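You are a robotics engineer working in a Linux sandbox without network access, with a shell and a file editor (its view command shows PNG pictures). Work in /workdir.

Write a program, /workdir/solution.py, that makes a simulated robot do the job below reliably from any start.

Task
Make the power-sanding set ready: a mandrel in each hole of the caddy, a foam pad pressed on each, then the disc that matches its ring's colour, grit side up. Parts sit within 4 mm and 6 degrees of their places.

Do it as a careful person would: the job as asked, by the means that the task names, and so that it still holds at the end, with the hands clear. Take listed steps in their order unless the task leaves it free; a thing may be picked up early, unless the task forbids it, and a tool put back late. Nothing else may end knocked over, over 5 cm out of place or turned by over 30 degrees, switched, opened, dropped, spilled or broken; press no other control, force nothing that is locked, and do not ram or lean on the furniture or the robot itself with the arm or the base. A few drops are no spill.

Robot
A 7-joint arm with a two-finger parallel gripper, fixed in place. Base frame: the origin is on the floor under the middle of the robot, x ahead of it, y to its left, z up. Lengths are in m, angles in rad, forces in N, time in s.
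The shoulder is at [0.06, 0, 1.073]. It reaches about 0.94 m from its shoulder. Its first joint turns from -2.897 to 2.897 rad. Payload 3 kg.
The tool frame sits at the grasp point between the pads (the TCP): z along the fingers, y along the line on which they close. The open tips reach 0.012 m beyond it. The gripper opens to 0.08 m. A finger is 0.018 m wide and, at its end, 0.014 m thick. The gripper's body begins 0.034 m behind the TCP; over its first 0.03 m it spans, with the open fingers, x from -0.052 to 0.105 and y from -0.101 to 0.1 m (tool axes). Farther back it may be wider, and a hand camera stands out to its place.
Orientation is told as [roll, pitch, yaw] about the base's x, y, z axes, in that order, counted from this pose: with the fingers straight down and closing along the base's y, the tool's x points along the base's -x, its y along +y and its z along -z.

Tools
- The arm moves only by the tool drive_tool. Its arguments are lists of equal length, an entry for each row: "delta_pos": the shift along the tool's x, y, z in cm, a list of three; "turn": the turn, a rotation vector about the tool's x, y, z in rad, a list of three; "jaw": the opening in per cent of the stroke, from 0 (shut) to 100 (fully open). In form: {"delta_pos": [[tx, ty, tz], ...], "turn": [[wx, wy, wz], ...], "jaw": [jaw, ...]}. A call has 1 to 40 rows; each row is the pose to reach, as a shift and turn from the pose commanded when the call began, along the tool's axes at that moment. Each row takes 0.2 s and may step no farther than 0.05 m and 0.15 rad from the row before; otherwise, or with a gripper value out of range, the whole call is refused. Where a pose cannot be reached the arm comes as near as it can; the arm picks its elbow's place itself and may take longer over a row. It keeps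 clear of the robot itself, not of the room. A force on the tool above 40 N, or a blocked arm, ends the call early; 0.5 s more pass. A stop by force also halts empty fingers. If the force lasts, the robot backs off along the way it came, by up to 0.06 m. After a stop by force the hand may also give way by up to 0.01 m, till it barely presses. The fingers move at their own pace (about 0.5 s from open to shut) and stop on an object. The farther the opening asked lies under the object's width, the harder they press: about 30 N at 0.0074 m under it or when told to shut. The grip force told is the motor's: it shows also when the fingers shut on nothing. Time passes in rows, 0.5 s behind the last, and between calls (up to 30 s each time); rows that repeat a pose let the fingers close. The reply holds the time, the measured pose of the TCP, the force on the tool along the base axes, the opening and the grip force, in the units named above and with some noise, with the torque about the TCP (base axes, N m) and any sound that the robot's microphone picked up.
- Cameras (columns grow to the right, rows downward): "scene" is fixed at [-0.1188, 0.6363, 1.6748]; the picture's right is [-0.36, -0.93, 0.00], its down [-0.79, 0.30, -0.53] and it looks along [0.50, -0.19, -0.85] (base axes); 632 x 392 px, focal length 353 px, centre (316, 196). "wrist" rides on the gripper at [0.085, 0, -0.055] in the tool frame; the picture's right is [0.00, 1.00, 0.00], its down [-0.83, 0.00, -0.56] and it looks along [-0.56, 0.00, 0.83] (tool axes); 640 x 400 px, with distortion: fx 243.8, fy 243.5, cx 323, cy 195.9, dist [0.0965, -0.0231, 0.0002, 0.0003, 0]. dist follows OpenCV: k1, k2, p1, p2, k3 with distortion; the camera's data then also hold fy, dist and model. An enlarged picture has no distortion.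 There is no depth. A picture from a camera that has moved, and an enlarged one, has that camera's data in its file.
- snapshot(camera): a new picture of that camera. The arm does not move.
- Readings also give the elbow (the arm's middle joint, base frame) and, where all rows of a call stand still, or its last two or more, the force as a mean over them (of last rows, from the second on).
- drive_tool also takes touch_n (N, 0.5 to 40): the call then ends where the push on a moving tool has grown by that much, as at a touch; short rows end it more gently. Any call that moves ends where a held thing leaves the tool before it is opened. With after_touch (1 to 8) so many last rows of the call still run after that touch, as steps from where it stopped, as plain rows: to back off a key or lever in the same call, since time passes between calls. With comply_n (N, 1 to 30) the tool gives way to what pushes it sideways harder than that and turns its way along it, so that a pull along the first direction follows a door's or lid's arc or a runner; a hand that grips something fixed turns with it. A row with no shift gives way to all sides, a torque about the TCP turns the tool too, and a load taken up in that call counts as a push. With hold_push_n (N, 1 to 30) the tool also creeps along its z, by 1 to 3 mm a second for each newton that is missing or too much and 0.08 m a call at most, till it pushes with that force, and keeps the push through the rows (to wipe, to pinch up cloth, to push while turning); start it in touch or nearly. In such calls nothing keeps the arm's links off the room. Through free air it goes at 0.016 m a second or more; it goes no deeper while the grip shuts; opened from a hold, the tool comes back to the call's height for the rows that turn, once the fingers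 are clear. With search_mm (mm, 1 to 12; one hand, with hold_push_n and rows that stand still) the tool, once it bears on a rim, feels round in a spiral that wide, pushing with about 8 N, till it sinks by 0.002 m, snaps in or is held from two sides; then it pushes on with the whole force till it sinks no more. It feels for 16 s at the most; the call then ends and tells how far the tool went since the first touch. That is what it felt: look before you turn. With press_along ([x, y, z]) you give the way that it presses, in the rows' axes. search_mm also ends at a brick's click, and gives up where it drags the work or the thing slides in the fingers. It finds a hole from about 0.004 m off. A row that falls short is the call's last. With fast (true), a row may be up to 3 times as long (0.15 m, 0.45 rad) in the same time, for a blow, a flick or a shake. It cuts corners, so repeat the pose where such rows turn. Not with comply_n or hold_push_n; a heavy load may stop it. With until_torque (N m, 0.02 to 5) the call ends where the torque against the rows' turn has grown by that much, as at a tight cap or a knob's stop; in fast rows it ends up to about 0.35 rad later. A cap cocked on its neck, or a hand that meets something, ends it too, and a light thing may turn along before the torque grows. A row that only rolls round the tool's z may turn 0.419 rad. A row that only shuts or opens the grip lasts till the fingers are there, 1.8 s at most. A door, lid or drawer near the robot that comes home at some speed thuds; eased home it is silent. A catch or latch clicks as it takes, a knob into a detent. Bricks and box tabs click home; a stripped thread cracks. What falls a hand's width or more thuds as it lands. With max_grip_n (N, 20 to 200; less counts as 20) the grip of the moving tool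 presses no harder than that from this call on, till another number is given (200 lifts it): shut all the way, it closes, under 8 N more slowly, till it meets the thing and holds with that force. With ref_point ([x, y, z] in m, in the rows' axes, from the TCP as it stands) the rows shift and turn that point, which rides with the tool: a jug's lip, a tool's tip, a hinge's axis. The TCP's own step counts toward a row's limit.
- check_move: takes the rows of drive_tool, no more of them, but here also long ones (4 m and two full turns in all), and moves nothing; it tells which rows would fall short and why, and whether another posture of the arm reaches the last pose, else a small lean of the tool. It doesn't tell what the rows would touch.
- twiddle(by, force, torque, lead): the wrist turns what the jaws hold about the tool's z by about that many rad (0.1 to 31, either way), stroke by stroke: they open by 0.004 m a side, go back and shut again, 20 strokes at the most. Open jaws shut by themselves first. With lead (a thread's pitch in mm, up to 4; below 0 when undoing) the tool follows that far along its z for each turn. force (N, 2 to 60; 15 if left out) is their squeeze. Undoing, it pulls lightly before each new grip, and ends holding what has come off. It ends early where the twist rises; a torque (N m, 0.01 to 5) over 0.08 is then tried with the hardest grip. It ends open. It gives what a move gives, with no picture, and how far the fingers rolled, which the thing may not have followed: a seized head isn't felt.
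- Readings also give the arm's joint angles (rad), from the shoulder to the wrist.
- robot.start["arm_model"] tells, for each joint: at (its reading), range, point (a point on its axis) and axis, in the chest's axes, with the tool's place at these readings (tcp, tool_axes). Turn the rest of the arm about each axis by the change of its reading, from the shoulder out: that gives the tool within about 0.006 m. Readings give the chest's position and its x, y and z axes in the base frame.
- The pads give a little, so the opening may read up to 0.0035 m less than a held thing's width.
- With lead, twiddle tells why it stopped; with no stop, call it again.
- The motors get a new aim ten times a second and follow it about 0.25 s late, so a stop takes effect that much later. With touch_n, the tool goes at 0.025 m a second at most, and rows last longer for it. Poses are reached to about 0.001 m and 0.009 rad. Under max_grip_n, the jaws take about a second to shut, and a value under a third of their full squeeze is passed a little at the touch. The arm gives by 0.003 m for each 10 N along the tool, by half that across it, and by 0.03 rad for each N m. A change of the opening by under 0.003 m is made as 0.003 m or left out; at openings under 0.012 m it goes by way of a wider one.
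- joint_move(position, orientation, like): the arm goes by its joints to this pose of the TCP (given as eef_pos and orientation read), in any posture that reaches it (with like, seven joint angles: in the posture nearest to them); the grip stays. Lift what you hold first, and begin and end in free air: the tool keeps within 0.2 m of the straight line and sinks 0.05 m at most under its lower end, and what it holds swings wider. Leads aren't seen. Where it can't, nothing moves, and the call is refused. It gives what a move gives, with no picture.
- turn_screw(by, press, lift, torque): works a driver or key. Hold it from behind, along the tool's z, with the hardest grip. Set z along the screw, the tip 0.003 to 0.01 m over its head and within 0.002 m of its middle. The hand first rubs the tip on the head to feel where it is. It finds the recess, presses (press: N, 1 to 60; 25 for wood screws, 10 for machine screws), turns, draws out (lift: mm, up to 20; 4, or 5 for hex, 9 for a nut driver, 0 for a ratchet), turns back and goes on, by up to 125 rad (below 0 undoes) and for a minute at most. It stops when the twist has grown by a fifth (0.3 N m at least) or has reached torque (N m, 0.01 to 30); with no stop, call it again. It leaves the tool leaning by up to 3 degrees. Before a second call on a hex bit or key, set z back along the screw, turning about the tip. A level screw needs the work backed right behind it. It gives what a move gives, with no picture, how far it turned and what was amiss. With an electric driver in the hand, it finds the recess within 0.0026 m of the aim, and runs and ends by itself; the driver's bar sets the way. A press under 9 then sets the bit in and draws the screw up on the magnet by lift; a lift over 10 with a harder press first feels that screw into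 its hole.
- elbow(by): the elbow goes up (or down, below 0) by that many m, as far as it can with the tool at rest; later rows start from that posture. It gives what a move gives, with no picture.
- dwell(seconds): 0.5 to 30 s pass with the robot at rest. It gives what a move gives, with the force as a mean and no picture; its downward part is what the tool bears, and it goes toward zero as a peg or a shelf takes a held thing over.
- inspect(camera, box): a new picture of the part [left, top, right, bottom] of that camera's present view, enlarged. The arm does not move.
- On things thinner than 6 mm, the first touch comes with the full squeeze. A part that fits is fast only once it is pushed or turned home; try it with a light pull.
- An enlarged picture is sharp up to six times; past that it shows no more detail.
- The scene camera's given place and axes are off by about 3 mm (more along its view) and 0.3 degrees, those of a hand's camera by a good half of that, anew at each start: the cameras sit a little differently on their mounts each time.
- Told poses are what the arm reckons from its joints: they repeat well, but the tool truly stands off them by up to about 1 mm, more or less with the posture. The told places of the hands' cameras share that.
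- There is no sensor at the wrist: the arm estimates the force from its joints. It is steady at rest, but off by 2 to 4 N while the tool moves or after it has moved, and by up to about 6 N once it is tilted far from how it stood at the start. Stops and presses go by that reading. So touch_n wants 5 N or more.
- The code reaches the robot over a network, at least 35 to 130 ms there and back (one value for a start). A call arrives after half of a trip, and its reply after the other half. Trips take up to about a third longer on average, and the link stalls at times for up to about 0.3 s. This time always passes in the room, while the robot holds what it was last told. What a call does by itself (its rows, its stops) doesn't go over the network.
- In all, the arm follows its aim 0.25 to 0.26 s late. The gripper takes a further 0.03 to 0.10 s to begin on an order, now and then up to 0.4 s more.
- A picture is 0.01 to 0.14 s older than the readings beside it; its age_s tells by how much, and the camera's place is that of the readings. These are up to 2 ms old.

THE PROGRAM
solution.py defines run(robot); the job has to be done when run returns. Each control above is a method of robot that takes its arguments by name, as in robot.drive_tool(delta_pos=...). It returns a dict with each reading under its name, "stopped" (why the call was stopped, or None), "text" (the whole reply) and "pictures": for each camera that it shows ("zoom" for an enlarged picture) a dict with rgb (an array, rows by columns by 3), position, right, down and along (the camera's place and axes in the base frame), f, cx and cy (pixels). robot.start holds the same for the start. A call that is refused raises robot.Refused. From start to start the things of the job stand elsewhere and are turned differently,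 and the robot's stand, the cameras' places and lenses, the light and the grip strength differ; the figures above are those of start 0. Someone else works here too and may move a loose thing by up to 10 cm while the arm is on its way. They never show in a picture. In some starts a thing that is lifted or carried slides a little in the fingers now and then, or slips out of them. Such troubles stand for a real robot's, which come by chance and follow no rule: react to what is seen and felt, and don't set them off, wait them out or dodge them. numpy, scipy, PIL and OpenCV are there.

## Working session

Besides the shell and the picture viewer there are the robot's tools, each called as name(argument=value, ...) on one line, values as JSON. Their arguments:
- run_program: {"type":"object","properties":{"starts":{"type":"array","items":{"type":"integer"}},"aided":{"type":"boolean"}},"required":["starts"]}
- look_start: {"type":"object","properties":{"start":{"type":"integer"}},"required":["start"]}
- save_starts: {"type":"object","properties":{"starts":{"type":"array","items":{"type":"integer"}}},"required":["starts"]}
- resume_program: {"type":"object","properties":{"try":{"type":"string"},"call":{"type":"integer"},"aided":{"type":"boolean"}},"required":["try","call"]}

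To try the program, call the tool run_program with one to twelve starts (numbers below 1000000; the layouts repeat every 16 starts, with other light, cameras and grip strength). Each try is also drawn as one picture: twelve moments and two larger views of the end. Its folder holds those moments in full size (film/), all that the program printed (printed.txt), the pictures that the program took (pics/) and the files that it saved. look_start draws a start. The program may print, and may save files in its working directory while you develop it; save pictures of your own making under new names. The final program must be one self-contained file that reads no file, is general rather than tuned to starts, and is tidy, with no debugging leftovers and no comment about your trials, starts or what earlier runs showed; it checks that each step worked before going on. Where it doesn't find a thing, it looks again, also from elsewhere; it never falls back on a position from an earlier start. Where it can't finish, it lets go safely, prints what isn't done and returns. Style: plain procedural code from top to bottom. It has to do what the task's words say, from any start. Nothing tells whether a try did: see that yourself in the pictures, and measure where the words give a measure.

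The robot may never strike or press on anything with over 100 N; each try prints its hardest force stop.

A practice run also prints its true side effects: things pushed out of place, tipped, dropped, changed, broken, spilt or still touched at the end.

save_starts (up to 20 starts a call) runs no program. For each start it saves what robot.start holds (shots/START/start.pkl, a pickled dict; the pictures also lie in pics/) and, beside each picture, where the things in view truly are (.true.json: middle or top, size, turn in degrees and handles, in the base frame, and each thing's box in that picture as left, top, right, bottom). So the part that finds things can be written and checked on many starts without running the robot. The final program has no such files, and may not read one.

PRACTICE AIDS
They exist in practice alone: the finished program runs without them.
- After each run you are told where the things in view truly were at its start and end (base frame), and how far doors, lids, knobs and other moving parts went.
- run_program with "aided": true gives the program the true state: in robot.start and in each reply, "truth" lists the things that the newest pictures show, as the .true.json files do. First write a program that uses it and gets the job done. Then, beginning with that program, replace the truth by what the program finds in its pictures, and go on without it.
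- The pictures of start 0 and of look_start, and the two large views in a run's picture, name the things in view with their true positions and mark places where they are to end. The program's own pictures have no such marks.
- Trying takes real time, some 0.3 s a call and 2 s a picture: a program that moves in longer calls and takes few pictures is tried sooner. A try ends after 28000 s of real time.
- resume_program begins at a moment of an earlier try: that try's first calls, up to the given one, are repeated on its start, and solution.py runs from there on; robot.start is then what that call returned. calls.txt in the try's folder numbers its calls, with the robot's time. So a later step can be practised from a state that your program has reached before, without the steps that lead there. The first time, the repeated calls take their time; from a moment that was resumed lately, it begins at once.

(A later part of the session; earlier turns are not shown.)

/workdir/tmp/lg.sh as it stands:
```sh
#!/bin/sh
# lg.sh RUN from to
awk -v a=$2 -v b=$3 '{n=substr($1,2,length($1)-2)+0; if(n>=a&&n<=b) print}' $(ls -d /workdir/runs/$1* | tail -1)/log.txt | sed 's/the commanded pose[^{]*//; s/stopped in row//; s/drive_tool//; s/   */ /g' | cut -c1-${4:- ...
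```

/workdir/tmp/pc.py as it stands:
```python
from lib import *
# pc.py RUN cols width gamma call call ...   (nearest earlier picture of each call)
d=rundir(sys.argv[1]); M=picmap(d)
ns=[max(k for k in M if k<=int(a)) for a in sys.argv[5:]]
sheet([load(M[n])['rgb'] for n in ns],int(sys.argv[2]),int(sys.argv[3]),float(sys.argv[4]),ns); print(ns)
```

run_program(starts=[328,329,330,331,333,334,336,338], aided=true)

```text
start 328: the program ran to its end; ended at 1559 s after 1171 calls; force stops 0; side effects: none; picture: runs/047_start328/film.png
truly, at the start (base frame, m): mandrel caddy middle [0.546, 0.291, 0.758], turned -126.0 degrees; sanding mandrel middle [0.272, 0.401, 0.772], turned 2.0 degrees; foam pad middle [0.553, 0.075, 0.755], turned 133.0 degrees; abrasive disc middle [0.82, 0.185, 0.76], turned -45.0 degrees; sanding mandrel middle [0.124, 0.474, 0.763], turned -140.0 degrees; foam pad middle [0.63, 0.018, 0.755], turned -92.0 degrees; abrasive disc middle [0.709, 0.189, 0.76], turned -45.0 degrees; sanding mandrel middle [0.225, 0.551, 0.763], turned 73.0 degrees; foam pad middle [0.732, -0.088, 0.753], turned -48.0 degrees; abrasive disc middle [0.878, 0.126, 0.76], turned -45.0 degrees; sanding mandrel middle [0.367, 0.348, 0.757], turned -150.0 degrees; foam pad middle [0.655, 0.136, 0.755], turned -45.0 degrees; abrasive disc middle [0.824, 0.073, 0.76], turned -45.0 degrees; sanding mandrel middle [0.347, 0.664, 0.763], turned 136.0 degrees; foam pad middle [0.713, 0.077, 0.755], turned -45.0 degrees; abrasive disc middle [0.766, 0.131, 0.76], turned -45.0 degrees
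truly, at the end (base frame, m): mandrel caddy middle [0.546, 0.291, 0.758], turned -126.0 degrees; sanding mandrel middle [0.637, 0.325, 0.776], turned -96.0 degrees; foam pad middle [0.563, 0.38, 0.805], turned 171.0 degrees; abrasive disc middle [0.638, 0.326, 0.814], turned -60.0 degrees; sanding mandrel middle [0.468, 0.249, 0.776], turned -74.0 degrees; foam pad middle [0.516, 0.315, 0.805], turned -65.0 degrees; abrasive disc middle [0.59, 0.26, 0.814], turned -177.0 degrees; sanding mandrel middle [0.543, 0.195, 0.776], turned -13.0 degrees; foam pad middle [0.542, 0.195, 0.805], turned -99.0 degrees; abrasive disc middle [0.543, 0.195, 0.813], turned -112.0 degrees; sanding mandrel middle [0.59, 0.26, 0.776], turned 9.0 degrees; foam pad middle [0.638, 0.325, 0.805], turned -30.0 degrees; abrasive disc middle [0.563, 0.379, 0.814], turned -30.0 degrees; sanding mandrel middle [0.515, 0.314, 0.776], turned 92.0 degrees; foam pad middle [0.591, 0.26, 0.805], turned -22.0 degrees; abrasive disc middle [0.515, 0.314, 0.814], turned -29.0 degrees

start 329: the program ran to its end; ended at 1010 s after 850 calls; force stops 0; side effects: none; picture: runs/047_start329/film.png
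truly, at the start (base frame, m): mandrel caddy middle [0.49, 0.395, 0.758], turned -44.0 degrees; sanding mandrel middle [0.181, 0.598, 0.772], turned -33.0 degrees; foam pad middle [0.562, 0.195, 0.755], turned 172.0 degrees; abrasive disc middle [0.79, 0.285, 0.76], turned -45.0 degrees; sanding mandrel middle [0.261, 0.42, 0.763], turned 9.0 degrees; foam pad middle [0.634, 0.138, 0.755], turned 20.0 degrees; abrasive disc middle [0.679, 0.289, 0.76], turned -45.0 degrees; sanding mandrel middle [0.228, 0.682, 0.757], turned -118.0 degrees; foam pad middle [0.693, 0.014, 0.755], turned 177.0 degrees; abrasive disc middle [0.848, 0.227, 0.76], turned -45.0 degrees; sanding mandrel middle [0.385, 0.54, 0.772], turned 41.0 degrees; foam pad middle [0.625, 0.235, 0.755], turned -45.0 degrees; abrasive disc middle [0.795, 0.173, 0.76], turned -45.0 degrees; sanding mandrel middle [0.304, 0.762, 0.763], turned -88.0 degrees; foam pad middle [0.75, 0.072, 0.755], turned -37.0 degrees; abrasive disc middle [0.737, 0.231, 0.76], turned -45.0 degrees
truly, at the end (base frame, m): mandrel caddy middle [0.489, 0.394, 0.758], turned -44.0 degrees; sanding mandrel middle [0.463, 0.366, 0.776], turned -70.0 degrees; foam pad middle [0.525, 0.433, 0.805], turned -168.0 degrees; abrasive disc middle [0.465, 0.489, 0.813], turned -121.0 degrees; sanding mandrel middle [0.404, 0.422, 0.776], turned -5.0 degrees; foam pad middle [0.52, 0.312, 0.805], turned 47.0 degrees; abrasive disc middle [0.526, 0.433, 0.813], turned -45.0 degrees; sanding mandrel middle [0.468, 0.488, 0.776], turned -36.0 degrees; foam pad middle [0.462, 0.367, 0.805], turned -115.0 degrees; abrasive disc middle [0.582, 0.378, 0.814], turned -38.0 degrees; sanding mandrel middle [0.526, 0.433, 0.776], turned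 28.0 degrees; foam pad middle [0.468, 0.488, 0.805], turned -70.0 degrees; abrasive disc middle [0.404, 0.423, 0.814], turned -44.0 degrees; sanding mandrel middle [0.584, 0.378, 0.776], turned -124.0 degrees; foam pad middle [0.404, 0.424, 0.805], turned -66.0 degrees; abrasive disc middle [0.463, 0.367, 0.814], turned -37.0 degrees

start 330: the program ran to its end; ended at 1269 s after 1050 calls; force stops 0; side effects: none; picture: runs/047_start330/film.png
truly, at the start (base frame, m): mandrel caddy middle [0.341, 0.383, 0.758], turned -57.0 degrees; sanding mandrel middle [0.054, 0.642, 0.763], turned 161.0 degrees; foam pad middle [0.389, 0.171, 0.755], turned -132.0 degrees; abrasive disc middle [0.649, 0.284, 0.76], turned -45.0 degrees; sanding mandrel middle [0.082, 0.448, 0.763], turned 134.0 degrees; foam pad middle [0.472, 0.111, 0.755], turned 9.0 degrees; abrasive disc middle [0.537, 0.288, 0.76], turned -45.0 degrees; sanding mandrel middle [0.229, 0.713, 0.772], turned 85.0 degrees; foam pad middle [0.495, 0.228, 0.755], turned -139.0 degrees; abrasive disc middle [0.707, 0.226, 0.76], turned -45.0 degrees; sanding mandrel middle [0.026, 0.515, 0.763], turned -2.0 degrees; foam pad middle [0.568, -0.022, 0.746], turned -90.0 degrees; abrasive disc middle [0.653, 0.173, 0.76], turned -45.0 degrees; sanding mandrel middle [0.167, 0.77, 0.763], turned -106.0 degrees; foam pad middle [0.573, 0.147, 0.755], turned 33.0 degrees; abrasive disc middle [0.595, 0.231, 0.76], turned -45.0 degrees
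truly, at the end (base frame, m): mandrel caddy middle [0.341, 0.383, 0.758], turned -57.0 degrees; sanding mandrel middle [0.266, 0.428, 0.776], turned 130.0 degrees; foam pad middle [0.43, 0.347, 0.805], turned -117.0 degrees; abrasive disc middle [0.341, 0.479, 0.814], turned -62.0 degrees; sanding mandrel middle [0.386, 0.412, 0.776], turned 96.0 degrees; foam pad middle [0.265, 0.43, 0.805], turned 27.0 degrees; abrasive disc middle [0.385, 0.412, 0.814], turned -60.0 degrees; sanding mandrel middle [0.43, 0.346, 0.776], turned 85.0 degrees; foam pad middle [0.385, 0.413, 0.805], turned -115.0 degrees; abrasive disc middle [0.43, 0.346, 0.814], turned -23.0 degrees; sanding mandrel middle [0.353, 0.295, 0.776], turned 34.0 degrees; foam pad middle [0.341, 0.479, 0.805], turned -52.0 degrees; abrasive disc middle [0.265, 0.429, 0.814], turned 0.0 degrees; sanding mandrel middle [0.31, 0.362, 0.776], turned -135.0 degrees; foam pad middle [0.309, 0.362, 0.805], turned 63.0 degrees; abrasive disc middle [0.31, 0.362, 0.814], turned -45.0 degrees
Not done: the white ring lacks its pad, disc.

start 331: the program ran to its end; ended at 915 s after 790 calls; force stops 0; side effects: none; picture: runs/047_start331/film.png
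truly, at the start (base frame, m): mandrel caddy middle [0.355, 0.405, 0.758], turned -54.0 degrees; sanding mandrel middle [0.034, 0.626, 0.763], turned 42.0 degrees; foam pad middle [0.437, 0.184, 0.755], turned -47.0 degrees; abrasive disc middle [0.659, 0.281, 0.76], turned -47.0 degrees; sanding mandrel middle [0.109, 0.486, 0.772], turned 26.0 degrees; foam pad middle [0.488, 0.037, 0.752], turned -49.0 degrees; abrasive disc middle [0.548, 0.288, 0.76], turned -47.0 degrees; sanding mandrel middle [0.085, 0.72, 0.763], turned 148.0 degrees; foam pad middle [0.488, 0.246, 0.755], turned 14.0 degrees; abrasive disc middle [0.716, 0.221, 0.76], turned -47.0 degrees; sanding mandrel middle [0.203, 0.568, 0.772], turned -45.0 degrees; foam pad middle [0.361, 0.169, 0.752], turned -143.0 degrees; abrasive disc middle [0.66, 0.169, 0.76], turned -47.0 degrees; sanding mandrel middle [0.199, 0.692, 0.772], turned -45.0 degrees; foam pad middle [0.549, 0.177, 0.755], turned -47.0 degrees; abrasive disc middle [0.604, 0.229, 0.76], turned -47.0 degrees
truly, at the end (base frame, m): mandrel caddy middle [0.355, 0.405, 0.758], turned -54.0 degrees; sanding mandrel middle [0.277, 0.448, 0.776], turned 4.0 degrees; foam pad middle [0.277, 0.449, 0.805], turned -29.0 degrees; abrasive disc middle [0.353, 0.502, 0.814], turned -17.0 degrees; sanding mandrel middle [0.399, 0.437, 0.776], turned -5.0 degrees; foam pad middle [0.399, 0.437, 0.805], turned -4.0 degrees; abrasive disc middle [0.399, 0.437, 0.814], turned -24.0 degrees; sanding mandrel middle [0.324, 0.383, 0.776], turned 119.0 degrees; foam pad middle [0.446, 0.373, 0.805], turned 30.0 degrees; abrasive disc middle [0.446, 0.373, 0.814], turned -10.0 degrees; sanding mandrel middle [0.352, 0.502, 0.776], turned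 -60.0 degrees; foam pad middle [0.353, 0.502, 0.805], turned -76.0 degrees; abrasive disc middle [0.277, 0.449, 0.813], turned -54.0 degrees; sanding mandrel middle [0.445, 0.372, 0.776], turned -67.0 degrees; foam pad middle [0.324, 0.383, 0.805], turned -10.0 degrees; abrasive disc middle [0.323, 0.383, 0.814], turned -46.0 degrees

start 333: the program ran to its end; ended at 1144 s after 939 calls; force stops 0; side effects: none; picture: runs/047_start333/film.png
truly, at the start (base frame, m): mandrel caddy middle [0.452, 0.45, 0.758], turned 39.0 degrees; sanding mandrel middle [0.256, 0.827, 0.763], turned 115.0 degrees; foam pad middle [0.511, 0.19, 0.755], turned 144.0 degrees; abrasive disc middle [0.755, 0.32, 0.76], turned -45.0 degrees; sanding mandrel middle [0.198, 0.469, 0.763], turned 151.0 degrees; foam pad middle [0.616, 0.129, 0.755], turned -109.0 degrees; abrasive disc middle [0.643, 0.324, 0.76], turned -45.0 degrees; sanding mandrel middle [0.151, 0.731, 0.763], turned -158.0 degrees; foam pad middle [0.658, 0.055, 0.755], turned -149.0 degrees; abrasive disc middle [0.813, 0.262, 0.76], turned -45.0 degrees; sanding mandrel middle [0.284, 0.497, 0.763], turned 144.0 degrees; foam pad middle [0.544, 0.28, 0.755], turned 24.0 degrees; abrasive disc middle [0.759, 0.208, 0.76], turned -45.0 degrees; sanding mandrel middle [0.095, 0.66, 0.763], turned 74.0 degrees; foam pad middle [0.697, 0.165, 0.755], turned 108.0 degrees; abrasive disc middle [0.701, 0.266, 0.76], turned -45.0 degrees
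truly, at the end (base frame, m): mandrel caddy middle [0.452, 0.45, 0.758], turned 39.0 degrees; sanding mandrel middle [0.538, 0.471, 0.776], turned 63.0 degrees; foam pad middle [0.419, 0.493, 0.805], turned 178.0 degrees; abrasive disc middle [0.355, 0.443, 0.814], turned -15.0 degrees; sanding mandrel middle [0.418, 0.492, 0.776], turned 166.0 degrees; foam pad middle [0.477, 0.422, 0.805], turned -49.0 degrees; abrasive disc middle [0.419, 0.494, 0.814], turned -2.0 degrees; sanding mandrel middle [0.475, 0.42, 0.776], turned 171.0 degrees; foam pad middle [0.414, 0.372, 0.805], turned -170.0 degrees; abrasive disc middle [0.48, 0.543, 0.814], turned -14.0 degrees; sanding mandrel middle [0.48, 0.543, 0.776], turned 128.0 degrees; foam pad middle [0.538, 0.474, 0.805], turned 47.0 degrees; abrasive disc middle [0.414, 0.371, 0.814], turned -27.0 degrees; sanding mandrel middle [0.355, 0.442, 0.776], turned 43.0 degrees; foam pad middle [0.356, 0.444, 0.805], turned 145.0 degrees; abrasive disc middle [0.476, 0.421, 0.814], turned -37.0 degrees

start 334: the program ran to its end; ended at 1127 s after 894 calls; force stops 0; side effects: none; picture: runs/047_start334/film.png
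truly, at the start (base frame, m): mandrel caddy middle [0.676, 0.028, 0.758], turned -88.0 degrees; sanding mandrel middle [0.589, 0.447, 0.763], turned 105.0 degrees; foam pad middle [0.515, -0.137, 0.752], turned -41.0 degrees; abrasive disc middle [0.81, -0.258, 0.76], turned -90.0 degrees; sanding mandrel middle [0.622, 0.211, 0.772], turned -4.0 degrees; foam pad middle [0.539, -0.415, 0.746], turned 106.0 degrees; abrasive disc middle [0.734, -0.176, 0.76], turned -90.0 degrees; sanding mandrel middle [0.702, 0.345, 0.772], turned -90.0 degrees; foam pad middle [0.582, -0.34, 0.755], turned -90.0 degrees; abrasive disc middle [0.81, -0.34, 0.76], turned -90.0 degrees; sanding mandrel middle [0.533, 0.238, 0.763], turned -126.0 degrees; foam pad middle [0.658, -0.176, 0.755], turned -90.0 degrees; abrasive disc middle [0.734, -0.34, 0.76], turned -90.0 degrees; sanding mandrel middle [0.697, 0.442, 0.763], turned -127.0 degrees; foam pad middle [0.721, -0.416, 0.746], turned -76.0 degrees; abrasive disc middle [0.734, -0.258, 0.76], turned -90.0 degrees
truly, at the end (base frame, m): mandrel caddy middle [0.676, 0.028, 0.758], turned -88.0 degrees; sanding mandrel middle [0.638, 0.027, 0.776], turned 65.0 degrees; foam pad middle [0.639, 0.027, 0.805], turned 7.0 degrees; abrasive disc middle [0.727, 0.111, 0.814], turned -90.0 degrees; sanding mandrel middle [0.733, -0.05, 0.776], turned -25.0 degrees; foam pad middle [0.732, -0.049, 0.805], turned 148.0 degrees; abrasive disc middle [0.73, 0.03, 0.814], turned -82.0 degrees; sanding mandrel middle [0.635, 0.106, 0.776], turned -134.0 degrees; foam pad middle [0.634, 0.107, 0.805], turned 65.0 degrees; abrasive disc middle [0.733, -0.049, 0.814], turned -90.0 degrees; sanding mandrel middle [0.73, 0.03, 0.776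], turned -175.0 degrees; foam pad middle [0.729, 0.031, 0.805], turned -98.0 degrees; abrasive disc middle [0.634, 0.106, 0.813], turned -59.0 degrees; sanding mandrel middle [0.641, -0.053, 0.776], turned -164.0 degrees; foam pad middle [0.643, -0.052, 0.805], turned -28.0 degrees; abrasive disc middle [0.64, 0.027, 0.814], turned -75.0 degrees

start 336: the program ran to its end; ended at 3602 s after 2392 calls; force stops 0; side effects: none; picture: runs/047_start336/film.png
truly, at the start (base frame, m): mandrel caddy middle [0.469, 0.53, 0.758], turned -45.0 degrees; sanding mandrel middle [0.178, 0.798, 0.763], turned 35.0 degrees; foam pad middle [0.464, 0.301, 0.751], turned -124.0 degrees; abrasive disc middle [0.755, 0.39, 0.76], turned -45.0 degrees; sanding mandrel middle [0.307, 0.619, 0.772], turned -126.0 degrees; foam pad middle [0.594, 0.229, 0.755], turned -45.0 degrees; abrasive disc middle [0.643, 0.395, 0.76], turned -45.0 degrees; sanding mandrel middle [0.101, 0.711, 0.763], turned -108.0 degrees; foam pad middle [0.652, 0.171, 0.755], turned -45.0 degrees; abrasive disc middle [0.813, 0.332, 0.76], turned -45.0 degrees; sanding mandrel middle [0.258, 0.49, 0.763], turned -148.0 degrees; foam pad middle [0.535, 0.266, 0.755], turned 130.0 degrees; abrasive disc middle [0.759, 0.279, 0.76], turned -45.0 degrees; sanding mandrel middle [0.269, 0.784, 0.772], turned -50.0 degrees; foam pad middle [0.648, 0.283, 0.755], turned -45.0 degrees; abrasive disc middle [0.701, 0.337, 0.76], turned -45.0 degrees
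truly, at the end (base frame, m): mandrel caddy middle [0.469, 0.531, 0.758], turned -45.0 degrees; sanding mandrel middle [0.451, 0.625, 0.776], turned 5.0 degrees; foam pad middle [0.437, 0.356, 0.746], turned 35.0 degrees; abrasive disc middle [0.451, 0.626, 0.814], turned -45.0 degrees; sanding mandrel middle [0.507, 0.569, 0.776], turned -152.0 degrees; foam pad middle [0.385, 0.56, 0.805], turned -30.0 degrees; abrasive disc middle [0.508, 0.569, 0.814], turned -40.0 degrees; sanding mandrel middle [0.386, 0.56, 0.776], turned -48.0 degrees; foam pad middle [0.499, 0.447, 0.805], turned -37.0 degrees; abrasive disc middle [0.748, 0.12, 0.742], turned 105.0 degrees; sanding mandrel middle [0.516, 0.5, 0.79], turned -92.0 degrees; foam pad middle [0.508, 0.569, 0.805], turned 137.0 degrees; abrasive disc middle [0.386, 0.56, 0.814], turned 3.0 degrees; foam pad middle [0.49, 0.497, 0.803], turned 69.0 degrees; abrasive disc middle [0.701, 0.337, 0.76], turned -44.0 degrees; sanding mandrel middle [0.499, 0.447, 0.776], turned 121.0 degrees
Not done: the green ring lacks its mandrel, pad, disc.
Not done: the purple ring lacks its mandrel, pad, disc.

start 338: the program ran to its end; ended at 1400 s after 1225 calls; force stops 0; side effects: none; picture: runs/047_start338/film.png
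truly, at the start (base frame, m): mandrel caddy middle [0.514, 0.403, 0.758], turned 45.0 degrees; sanding mandrel middle [0.203, 0.636, 0.763], turned 25.0 degrees; foam pad middle [0.526, 0.169, 0.746], turned 57.0 degrees; abrasive disc middle [0.826, 0.249, 0.76], turned -45.0 degrees; sanding mandrel middle [0.225, 0.436, 0.763], turned 73.0 degrees; foam pad middle [0.676, 0.057, 0.755], turned 22.0 degrees; abrasive disc middle [0.714, 0.253, 0.76], turned -45.0 degrees; sanding mandrel middle [0.326, 0.746, 0.763], turned -84.0 degrees; foam pad middle [0.726, -0.047, 0.752], turned 26.0 degrees; abrasive disc middle [0.884, 0.191, 0.76], turned -45.0 degrees; sanding mandrel middle [0.331, 0.345, 0.763], turned -37.0 degrees; foam pad middle [0.597, 0.202, 0.754], turned -142.0 degrees; abrasive disc middle [0.83, 0.138, 0.76], turned -45.0 degrees; sanding mandrel middle [0.376, 0.656, 0.772], turned -45.0 degrees; foam pad middle [0.718, 0.142, 0.755], turned -45.0 degrees; abrasive disc middle [0.772, 0.195, 0.76], turned -45.0 degrees
truly, at the end (base frame, m): mandrel caddy middle [0.514, 0.403, 0.758], turned 45.0 degrees; sanding mandrel middle [0.484, 0.319, 0.776], turned -13.0 degrees; foam pad middle [0.501, 0.382, 0.805], turned 29.0 degrees; abrasive disc middle [0.42, 0.384, 0.814], turned -38.0 degrees; sanding mandrel middle [0.476, 0.441, 0.776], turned 45.0 degrees; foam pad middle [0.485, 0.32, 0.805], turned 46.0 degrees; abrasive disc middle [0.477, 0.442, 0.813], turned -21.0 degrees; sanding mandrel middle [0.42, 0.385, 0.776], turned -129.0 degrees; foam pad middle [0.42, 0.384, 0.805], turned 82.0 degrees; abrasive disc middle [0.533, 0.498, 0.814], turned -31.0 degrees; sanding mandrel middle [0.533, 0.498, 0.776], turned -29.0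 degrees; foam pad middle [0.597, 0.434, 0.805], turned -123.0 degrees; abrasive disc middle [0.486, 0.321, 0.813], turned -30.0 degrees; sanding mandrel middle [0.525, 0.377, 0.788], turned -81.0 degrees; foam pad middle [0.476, 0.442, 0.805], turned -26.0 degrees; abrasive disc middle [0.542, 0.405, 0.779], turned -117.0 degrees
Not done: the purple ring lacks its mandrel, pad, disc.
```

```bash
cd /workdir && for s in 328 329 330 331 333 334 336 338; do echo $s $(grep -c INJECTED runs/047_start$s/log.txt) $(grep -h 'RESULT' runs/047_start$s/log.txt); done; grep -h "INJECTED\|False\|FAILED\|set_aside\|None$\|survey\|look_round\|identify" runs/047_start330/log.txt | grep -v "measure_held   False\|seat FAILED holding False" | sed 's/   */ /g' | cut -c1-150
```

```text
328 10 [1171] RESULT 122 121 111 ?21 121 0?? worst 2.4 mm 0 deg
329 4 [850] RESULT 114 121 1?2 121 111 ?1? worst 4.0 mm 0 deg
330 3 [1050] RESULT ?22 111 121 111 101 0?? worst 1.9 mm 0 deg
331 2 [790] RESULT 112 001 111 122 001 src tmp worst 1.7 mm 0 deg
333 5 [939] RESULT 122 012 1?1 ?21 121 03? worst 3.2 mm 0 deg
334 5 [894] RESULT ??1 011 011 111 012 03? worst 2.5 mm 0 deg
336 11 [2392] RESULT 1?1 011 src tmp 111 src tmp ?1? worst 1.0 mm 0 deg
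338 4 [1225] RESULT 111 012 1?1 112 9?? ?1? worst 19.9 mm 55 deg
[40] survey loose [6, 6, 6] stacks [0, 0, 0, 0, 0, 0] trays 5
[122] STOP INJECTED DROP of black [0.1194, 0.4853, 0.8577] None
[122] travel FAILED to [430.1, 384.5, 847.1] at [119.4, 485.3, 857.7] q [1.2, 0.2, 0.2, 2.4, -0.1, 0.5, -0.8]
[135] look_round loose [4, 6, 6]
[286] STOP INJECTED DROP of orange [0.4455, 0.3378, 0.8254] None
[286] travel FAILED to [302.2, 483.7, 837.0] at [445.5, 337.8, 825.4] q [0.3, 0.4, 0.4, 2.3, -0.3, 0.5, -1.8]
[301] look_round loose [0, 5, 7]
[501] identify pad orange at [483.1, 278.7, 748.8] tilt 179.4 
[514] seat FAILED holding True at [485.6, 277.6, 784.1]
[520] set_aside at [790.8, 113.5, 817.2]
[531] look_round loose [0, 1, 6]
[541] remeasure False orange 3 views share 0.24 at [798.6, 99.1, 765.0] tilt 90.1 
[541] reach_for False share 0.24 q [0.5, 1.1, -0.6, 1.3, 0.6, 1.0, 0.9]
[559] look_round loose [0, 1, 7]
[569] remeasure False orange 3 views share 0.25 at [798.8, 98.9, 764.8] tilt 90.2 
[569] reach_for False share 0.25 q [0.5, 1.1, -0.6, 1.3, 0.6, 1.0, 0.9]
[573] remeasure False white 1 views share -0.06 at [661.6, 291.9, 795.8] tilt 109.9 
[582] look_round loose [0, 0, 6]
[591] look_round loose [0, 1, 7]
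[599] remeasure False orange 2 views share 0.54 at [799.3, 98.2, 765.2] tilt 89.9 
[599] reach_for False share 0.54 q [0.6, 1.0, -0.7, 1.3, 0.7, 1.1, 0.9]
[603] remeasure False white 1 views share -0.00 at [649.4, 310.1, 782.2] tilt 109.7 
[613] look_round loose [0, 0, 6]
[622] look_round loose [0, 1, 7]
[630] remeasure False orange 2 views share 0.54 at [799.2, 98.2, 765.3] tilt 89.9 
[630] reach_for False share 0.54 q [0.6, 1.0, -0.8, 1.3, 0.7, 1.1, 0.9]
[634] remeasure False white 1 views share 0.24 at [664.1, 290.6, 793.5] tilt 108.8 
[643] look_round loose [0, 0, 6]
[652] look_round loose [0, 1, 7]
[660] remeasure False orange 2 views share 0.44 at [799.4, 98.0, 765.3] tilt 89.9 
[660] reach_for False share 0.44 q [0.7, 1.0, -0.8, 1.3, 0.8, 1.1, 0.9]
[664] remeasure False white 1 views share 0.21 at [649.8, 310.0, 782.7] tilt 109.7 
[674] look_round loose [0, 0, 6]
[683] look_round loose [0, 1, 7]
[698] survey loose [0, 1, 6] stacks [2, 2, 2, 2, 2, 1] trays 5
[707] look_round loose [0, 1, 6]
[723] survey loose [0, 0, 6] stacks [2, 2, 2, 2, 2, 1] trays 5
[732] look_round loose [0, 0, 6]
[828] STOP INJECTED DROP of red [0.486, 0.3997, 0.8405] None
[828] travel FAILED to [321.8, 514.0, 844.3] at [486.0, 399.7, 840.5] q [1.4, 0.6, -0.6, 2.1, 0.5, 0.7, -1.4]
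[843] look_round loose [0, 0, 4]
[995] survey loose [0, 0, 1] stacks [3, 3, 3, 3, 3, 1] trays 5
[1004] look_round loose [0, 0, 1]
[1020] survey loose [0, 1, 1] stacks [3, 3, 3, 3, 3, 1] trays 5
[1029] look_round loose [0, 1, 1]
```

```bash
cd /workdir && grep -h "INJECTED\|False\|FAILED\|set_aside\|None$\|survey\|look_round\|identify" runs/047_start338/log.txt | grep -v "measure_held   False\|seat FAILED holding False" | sed 's/   */ /g' | cut -c1-150 | head -60
```

```text
[39] survey loose [6, 6, 6] stacks [0, 0, 0, 0, 0, 0] trays 5
[249] STOP INJECTED DROP of orange [0.6595, 0.3799, 0.8227] None
[249] travel FAILED to [636.4, 442.7, 835.5] at [659.5, 379.9, 822.7] q [0.7, 0.8, -0.1, 1.5, 0.1, 0.8, 0.3]
[262] look_round loose [0, 6, 6]
[667] STOP INJECTED DROP of purple [0.5643, 0.3939, 0.8402] None
[667] travel FAILED to [541.6, 415.6, 843.5] at [564.3, 393.9, 840.2] q [0.7, 0.6, -0.0, 1.9, 0.0, 0.7, -0.9]
[680] look_round loose [0, 1, 2]
[700] measure_seat hole 4 None
[708] measure_seat hole 4 None
[716] measure_seat hole 4 None
[724] measure_seat hole 4 None
[727] seat FAILED holding True at [502.0, 370.3, 995.3]
[732] set_aside at [235.9, 708.9, 805.1]
[741] look_round loose [0, 1, 2]
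[761] measure_seat hole 4 None
[769] measure_seat hole 4 None
[777] measure_seat hole 4 None
[785] measure_seat hole 4 None
[788] seat FAILED holding True at [545.5, 408.1, 995.0]
[794] set_aside at [162.6, 663.6, 804.1]
[804] look_round loose [0, 1, 2]
[869] measure_seat hole 4 None
[878] measure_seat hole 4 None
[886] measure_seat hole 4 None
[888] STOP INJECTED DROP of purple [0.5246, 0.3923, 0.8484] None
[888] travel FAILED to [545.7, 403.0, 994.6] at [524.6, 392.3, 848.4] q [0.7, 0.5, 0.0, 2.0, -0.0, 0.6, -2.3]
[905] look_round loose [0, 1, 1]
[922] seat FAILED holding True at [537.9, 392.3, 829.1]
[927] set_aside at [192.6, 629.1, 809.6]
[937] look_round loose [0, 1, 1]
[957] measure_seat hole 4 None
[959] STOP INJECTED DROP of purple [0.5456, 0.4087, 0.8487] None
[959] travel FAILED to [546.1, 407.9, 994.6] at [545.6, 408.7, 848.7] q [0.9, 0.6, -0.2, 1.9, 0.1, 0.7, -2.5]
[976] look_round loose [0, 1, 1]
[980] plan_grasp disc purple at [541.2, 404.8, 780.2] tilt 4.2 -> None
[980] reach_for False share 0.82 q [0.9, 0.5, -0.2, 1.9, 0.1, 0.8, -2.8]
[984] plan_grasp disc purple at [542.0, 404.9, 779.8] tilt 0.8 -> None
[984] reach_for False share 0.80 q [0.9, 0.4, -0.2, 1.9, 0.1, 0.8, -2.8]
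[988] plan_grasp disc purple at [541.4, 404.7, 780.2] tilt 4.2 -> None
[988] reach_for False share 0.84 q [0.9, 0.4, -0.2, 1.9, 0.1, 0.8, -2.8]
[992] plan_grasp disc purple at [542.0, 405.0, 779.8] tilt 1.0 -> None
[992] reach_for False share 0.83 q [0.9, 0.5, -0.2, 1.9, 0.2, 0.8, -2.7]
[996] plan_grasp disc purple at [542.0, 405.2, 779.7] tilt 0.9 -> None
[996] reach_for False share 0.83 q [0.9, 0.5, -0.2, 1.9, 0.2, 0.8, -2.7]
[1012] survey loose [0, 0, 2] stacks [3, 3, 3, 3, 2, 3] trays 5
[1016] remeasure False purple 1 views share 0.44 at [545.8, 344.9, 802.9] tilt 27.2 
[1026] look_round loose [0, 0, 3]
[1030] remeasure False purple 1 views share 0.56 at [550.3, 359.8, 764.5] tilt 64.2 
[1034] remeasure False white 1 views share 0.28 at [604.6, 224.0, 770.7] tilt 36.5 
[1044] look_round loose [0, 0, 2]
[1048] remeasure False purple 1 views share 0.45 at [550.7, 350.1, 795.2] tilt 24.3 
[1064] survey loose [0, 0, 3] stacks [3, 3, 3, 3, 2, 3] trays 5
[1068] remeasure False purple 1 views share 0.52 at [545.3, 345.8, 820.8] tilt 34.4 
[1072] remeasure False white 1 views share 0.39 at [792.3, 29.4, 763.8] tilt 106.2 
[1081] look_round loose [0, 0, 1]
[1092] look_round loose [0, 0, 2]
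[1116] is_seated False hole 4 share 0.13 off [-1.8, 0.6, -0.2] tilt 0.3 
[1125] travel FAILED to [50.3, 549.9, 1129.0] at [288.0, 661.2, 1128.4] q [1.4, 0.6, -0.3, 1.1, 0.2, 1.6, -0.1]
[1132] survey loose [0, 1, 1] stacks [3, 3, 3, 3, 1, 3] trays 5
[1136] plan_grasp pad orange at [496.6, 381.2, 808.1] tilt 54.4 -> None
```

```bash
cd /workdir/tmp && python3 pc.py 047_start338 4 400 0.7 665 672 676 680 699 700 703 980 && cp a.png b.png && python3 pc.py 047_start330 4 400 0.7 535 536 539 541 569 573 599 630
```

```text
[665, 668, 674, 680, 699, 700, 703, 980]
[535, 535, 539, 541, 569, 573, 599, 630]
```

View /workdir/tmp/b.png

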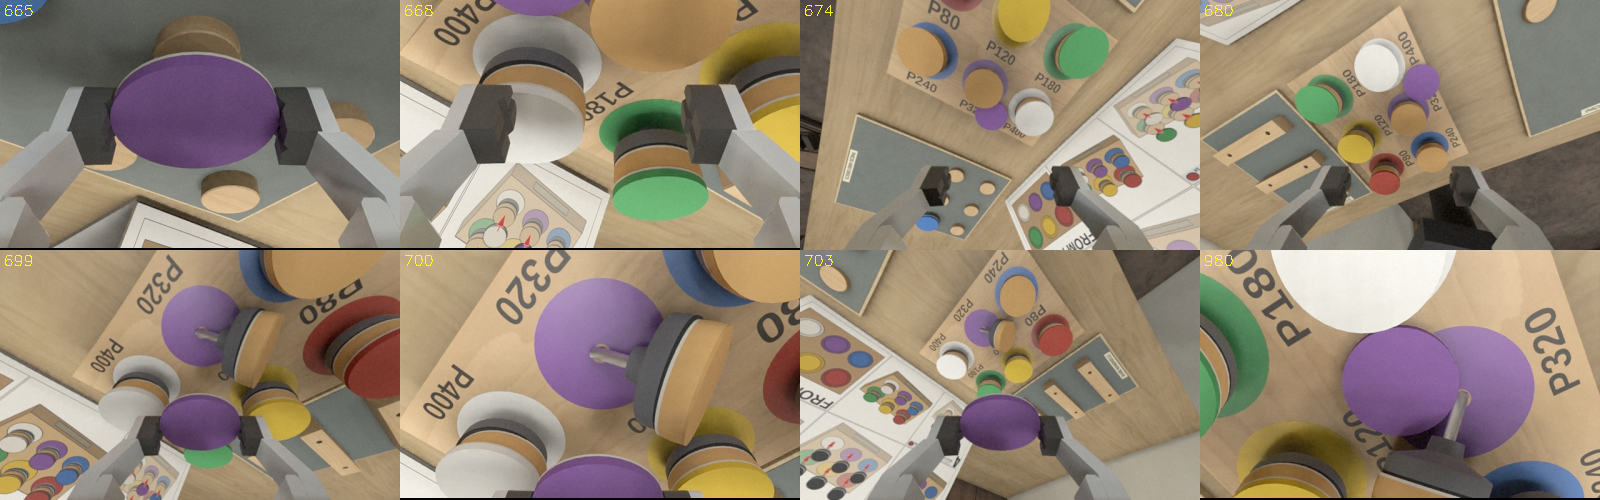

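View /workdir/tmp/a.png

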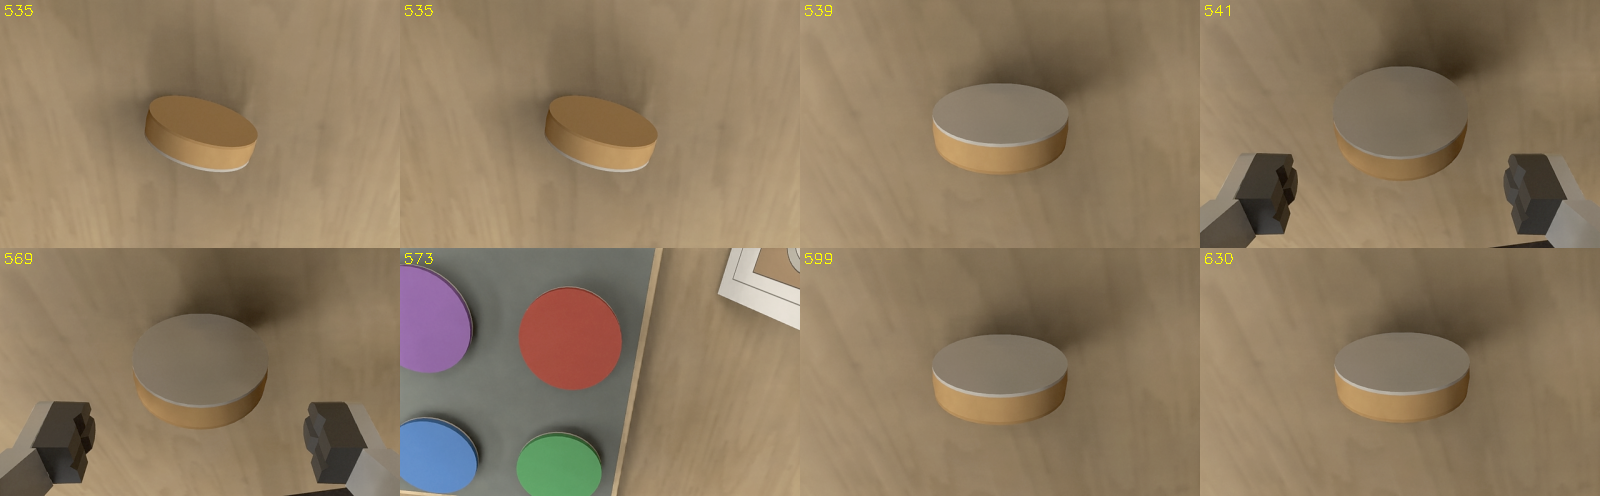

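```bash
cd /workdir && grep -h "INJECTED\|False\|FAILED\|set_aside\|None$\|survey\|identify" runs/047_start336/log.txt | grep -v "measure_held   False\|seat FAILED holding False\|travel FAILED" | sed 's/   */ /g' | cut -c1-130 | head -64
```

```text
[39] survey loose [6, 6, 6] stacks [0, 0, 0, 0, 0, 0] trays 5
[49] remeasure False black 3 views share 0.41 at [269.7, 784.5, 795.4] tilt 1.5 
[49] reach_for False share 0.41 q [1.0, 1.3, 0.6, 0.9, -0.8, 1.1, -2.2]
[163] STOP INJECTED DROP of black [0.1553, 0.6802, 0.8572] None
[237] STOP INJECTED DROP of black [0.4951, 0.4475, 0.827] None
[264] seat FAILED holding True at [294.5, 757.6, 801.7]
[267] STOP INJECTED DROP of black [0.7769, 0.0755, 0.8598] None
[269] set_aside at [776.9, 75.2, 908.9]
[283] plan_grasp mandrel black at [877.6, 2.8, 766.2] tilt 59.0 -> None
[283] reach_for False share 0.69 q [0.4, 0.8, -0.4, 1.4, 0.1, 0.8, 0.9]
[287] plan_grasp mandrel black at [877.3, 2.5, 766.2] tilt 58.8 -> None
[287] reach_for False share 0.70 q [0.4, 0.8, -0.4, 1.4, 0.1, 0.8, 0.9]
[291] plan_grasp mandrel black at [877.2, 2.8, 766.0] tilt 59.1 -> None
[291] reach_for False share 0.72 q [0.4, 0.8, -0.4, 1.4, 0.1, 0.8, 0.9]
[295] plan_grasp mandrel black at [877.5, 2.8, 766.3] tilt 58.7 -> None
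[295] reach_for False share 0.70 q [0.4, 0.8, -0.4, 1.4, 0.1, 0.8, 0.9]
[299] plan_grasp mandrel black at [877.3, 2.8, 766.4] tilt 58.6 -> None
[299] reach_for False share 0.70 q [0.4, 0.8, -0.4, 1.4, 0.1, 0.8, 0.9]
[314] remeasure False black 1 views share 0.92 at [382.3, 570.9, 792.0] tilt 84.8 ERR [5.9, -10.5, 13.8] truetilt 0
[318] remeasure False black 1 views share 0.94 at [427.2, 657.1, 819.2] tilt 63.4 
[334] survey loose [2, 6, 6] stacks [1, 1, 1, 1, 0, 1] trays 5
[338] remeasure False black 1 views share 0.92 at [472.5, 468.6, 825.9] tilt 33.6 
[373] survey loose [1, 6, 6] stacks [1, 1, 1, 1, 0, 1] trays 5
[400] STOP INJECTED DROP of orange [0.4845, 0.5106, 0.8244] None
[474] STOP INJECTED DROP of orange [0.4653, 0.4252, 0.8286] None
[506] STOP INJECTED DROP of orange [0.4938, 0.4507, 0.826] None
[692] STOP INJECTED DROP of green [0.7566, 0.3678, 0.7926] None
[737] press False
[737] press False
[737] press False
[752] press False
[752] press False
[752] press False
[769] measure_seat hole 2 None
[778] measure_seat hole 2 None
[787] measure_seat hole 2 None
[796] measure_seat hole 2 None
[799] seat FAILED holding True at [480.2, 499.4, 995.3]
[804] set_aside at [763.3, 125.1, 805.1]
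[860] identify pad orange at [437.4, 356.5, 739.8] tilt 179.6 ERR [0.4, 0.4, -0.2] truetilt 180
[942] reach_for False share 0.15 q [0.8, 0.7, -0.0, 1.5, -0.1, 1.0, -1.3]
[986] reach_for False share 0.17 q [0.8, 0.7, -0.0, 1.5, -0.1, 1.0, -1.3]
[990] remeasure False blue 1 views share 0.24 at [364.9, 558.0, 755.1] tilt 24.9 
[1047] STOP INJECTED DROP of blue [0.7107, 0.3216, 0.7897] None
[1064] remeasure False green 1 views share 0.20 at [590.3, 460.0, 825.5] tilt 4.2 
[1088] reach_for False share 0.65 q [0.9, 0.8, -0.1, 1.2, 0.2, 1.3, 0.4]
[1098] remeasure False green 3 views share 0.16 at [539.4, 502.1, 822.8] tilt 2.2 
[1098] reach_for False share 0.16 q [0.3, 0.5, 0.4, 1.8, 0.7, 0.7, -1.7]
[1154] seat FAILED holding True at [760.5, 129.7, 775.2]
[1159] set_aside at [736.7, 147.0, 806.7]
[1187] seat FAILED holding True at [735.5, 147.2, 775.6]
[1192] set_aside at [797.4, 148.0, 805.4]
[1220] seat FAILED holding True at [800.1, 147.6, 773.3]
[1225] set_aside at [740.4, 125.8, 804.3]
[1252] seat FAILED holding True at [737.8, 127.0, 775.4]
[1257] set_aside at [758.5, 128.0, 805.5]
[1284] seat FAILED holding True at [758.6, 128.7, 775.2]
[1289] set_aside at [778.1, 143.0, 806.1]
[1316] seat FAILED holding True at [780.5, 142.2, 773.5]
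[1321] set_aside at [770.5, 126.9, 804.2]
[1348] seat FAILED holding True at [770.9, 127.3, 774.1]
[1353] set_aside at [707.0, 97.7, 805.0]
[1380] seat FAILED holding True at [703.2, 98.9, 775.4]
[1382] STOP INJECTED DROP of green [0.7319, 0.1128, 0.7918] None
```

```bash
cd /workdir && tmp/lg.sh 047_start336 1135 1230 170; tmp/lg.sh 047_start336 700 770 150
```

```text
[1136] press True
[1137] is_seated True hole 3 share 0.82 off [-0.4, 1.0, -0.3] tilt 0.9 ERR [-0.1, 0.5, -1.2] truetilt 0
[1141] remeasure True green 1 views share 0.86 at [763.5, 126.2, 745.1] tilt 1.1 ERR [0.5, 0.2, 0.6] truetilt 0
[1141] plan_grasp disc green at [763.5, 126.2, 745.1] tilt 1.1 -> lean 10 yaw 125 gap 1.4 stretch 0.652 cost 9.34
[1144] remeasure True green 2 views share 0.89 at [763.6, 126.1, 744.9] tilt 0.6 ERR [0.6, 0.2, 0.4] truetilt 0
[1146] remeasure True green 3 views share 0.84 at [763.7, 126.2, 745.3] tilt 1.4 ERR [0.7, 0.1, 0.8] truetilt 0
[1149] reach_for True share 0.82 q [0.1, 1.0, 0.1, 1.3, 0.0, 0.9, -2.2]
[1154] measure_held True MULTI share 0.94 top [5.6, -0.4, 9.1] axis [-8.2, -0.1] w 50.4 f 18 ERR [0.7, -0.0, -0.1] truetilt 1
[1154] seat FAILED holding True at [760.5, 129.7, 775.2]
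[1159] set_aside at [736.7, 147.0, 806.7]
[1170] look_round loose [4, 3, 2]
[1174] remeasure True green 1 views share 0.89 at [739.1, 144.6, 745.1] tilt 1.0 ERR [1.2, -0.4, 0.6] truetilt 0
[1174] plan_grasp disc green at [739.1, 144.6, 745.1] tilt 1.0 -> lean 10 yaw 138 gap 1.3 stretch 0.637 cost 9.42
[1177] remeasure True green 2 views share 0.86 at [739.3, 144.6, 745.2] tilt 1.3 ERR [1.4, -0.4, 0.7] truetilt 0
[1179] remeasure True green 3 views share 0.84 at [739.6, 144.5, 745.2] tilt 1.4 ERR [1.7, -0.5, 0.7] truetilt 0
[1182] reach_for True share 0.81 q [0.1, 0.9, 0.1, 1.4, 0.0, 0.9, -2.5]
[1187] measure_held True MULTI share 0.97 top [5.1, -0.4, 9.1] axis [-8.5, 1.4] w 50.7 f 17 ERR [0.9, 0.8, -0.6] truetilt 1
[1187] seat FAILED holding True at [735.5, 147.2, 775.6]
[1192] set_aside at [797.4, 148.0, 805.4]
[1203] look_round loose [4, 3, 2]
[1207] remeasure True green 1 views share 0.87 at [801.6, 146.4, 745.1] tilt 1.0 ERR [0.6, 0.4, 0.6] truetilt 0
[1207] plan_grasp disc green at [801.6, 146.4, 745.1] tilt 1.0 -> lean 0 yaw 146 gap 1.3 stretch 0.674 cost 9.37
[1210] remeasure True green 2 views share 0.86 at [801.6, 146.5, 745.1] tilt 1.0 ERR [0.6, 0.5, 0.6] truetilt 0
[1212] remeasure True green 3 views share 0.85 at [801.8, 146.4, 745.2] tilt 1.3 ERR [0.9, 0.4, 0.7] truetilt 0
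[1215] reach_for True share 0.83 q [0.2, 1.1, 0.0, 1.2, -0.1, 0.8, -2.5]
[1220] measure_held True MULTI share 0.93 top [1.1, -0.3, 7.9] axis [1.2, 0.8] w 50.4 f 18 ERR [0.4, 0.3, -1.1] truetilt 1
[1220] seat FAILED holding True at [800.1, 147.6, 773.3]
[1225] set_aside at [740.4, 125.8, 804.3]
[705] look_round loose [2, 1, 7]
[709] remeasure True green 1 views share 0.89 at [775.6, 356.8, 762.2] tilt 20.7 ERR [0.0, 0.5, -1.1] truetilt 21
[709] plan_grasp disc green at [775.6, 356.8, 762.2] tilt 20.7 -> lean -26 yaw 108 gap 8.2 stretch 0.703 cost 1.74
[712] remeasure True green 2 views share 0.91 at [775.8, 356.6, 762.2] tilt 22.3 ERR [0.2, 0.4, -1.2] truetilt 21
[714] remeasure True green 3 views share 0.91 at [775.9, 356.5, 762.5] tilt 21.3 ERR [0.3, 0.2, -0.9] truetilt 21
[717] reach_for True share 0.87 q [0.4, 1.2, 0.1, 0.9, -0.2, 1.0, -1.8]
[721] measure_held True share 0.92 top [-4.7, -0.5, 8.7] axis [24.3, 1.2] w 50.7 f 18 ERR [0.2, -0.2, -0.1] truetilt 21
[722] check_move 14 row 11, 12, 13 (row 11 (row 11: the arm is stretched; short by 0.01 m and 0.035 rad; another posture of the arm reaches the last p
[723] check_move 19 row 16, 17, 18 (row 16 (row 16: the arm is stretched; short by 0.005 m and 0.0 rad; another posture of the arm reaches the last po
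[724] check_move 28 row 25, 26, 27 (row 25 (row 25: the arm is stretched; short by 0.005 m and 0.0 rad; another posture of the arm reaches the last po
[724] travel FAILED to [560.2, 551.3, 850.6] at [777.7, 353.6, 792.2] q [0.4, 1.2, 0.1, 0.9, -0.2, 1.0, -1.8]
[725] measure_held True share 0.90 top [-4.7, -0.5, 8.6] axis [24.1, 1.1] w 50.7 f 18 ERR [0.2, -0.2, -0.1] truetilt 21
[728] follow_caddy True share 0.98 moved 0.1
[729] measure_seat hole 2 [-0.5, 0.7, -0.3]
[730] measure_held True share 0.91 top [-4.6, -0.4, 8.7] axis [24.3, 1.3] w 50.7 f 18 ERR [0.9, 0.1, -1.2] truetilt 1
[732] measure_held True share 0.92 top [-4.6, -0.5, 8.6] axis [24.3, 1.1] w 50.7 f 18 ERR [0.3, 0.2, -1.0] truetilt 1
[734] lower_flat off [-0.1, 0.3, 0.4]
[737] is_seated BIAS disc -0.01 -0.36 -0.42 aim -0.29 -0.44 -0.20 lean 25
[737] is_seated True hole 2 share 0.88 off [0.5, 0.7, -0.6] tilt 0.7 ERR [0.2, 0.1, -1.5] truetilt 0
[737] press False
[737] press False
[737] press False
[747] look_round loose [3, 1, 7]
[751] remeasure True green 1 views share 0.88 at [564.6, 512.6, 814.8] tilt 0.5 ERR [-0.4, -0.4, -1.7] truetilt 0
[752] is_seated True hole 2 share 0.88 off [-0.0, 0.2, -0.7] tilt 0.5 ERR [-0.3, -0.3, -1.6] truetilt 0
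[752] press False
[752] press False
[752] press False
[752] plan_grasp disc green at [564.6, 512.7, 814.9] tilt 0.5 -> lean 0 yaw 52 gap 8.2 stretch 0.632 cost 0.70
[755] remeasure True green 2 views share 0.85 at [565.6, 513.1, 815.2] tilt 0.7 ERR [0.6, 0.1, -1.3] truetilt 0
[757] remeasure True green 3 views share 0.83 at [565.6, 512.8, 815.8] tilt 1.2 ERR [0.5, -0.2, -0.7] truetilt 0
[760] reach_for True share 0.83 q [0.8, 0.9, -0.0, 1.4, 0.0, 0.9, -0.9]
[765] measure_held True MULTI share 0.77 top [0.8, -0.2, 8.3] axis [-0.2, -0.1] w 50.7 f 18 ERR [0.5, 0.2, 0.1] truetilt 1
[768] follow_caddy True share 0.97 moved 0.4
[769] measure_seat hole 2 None
```

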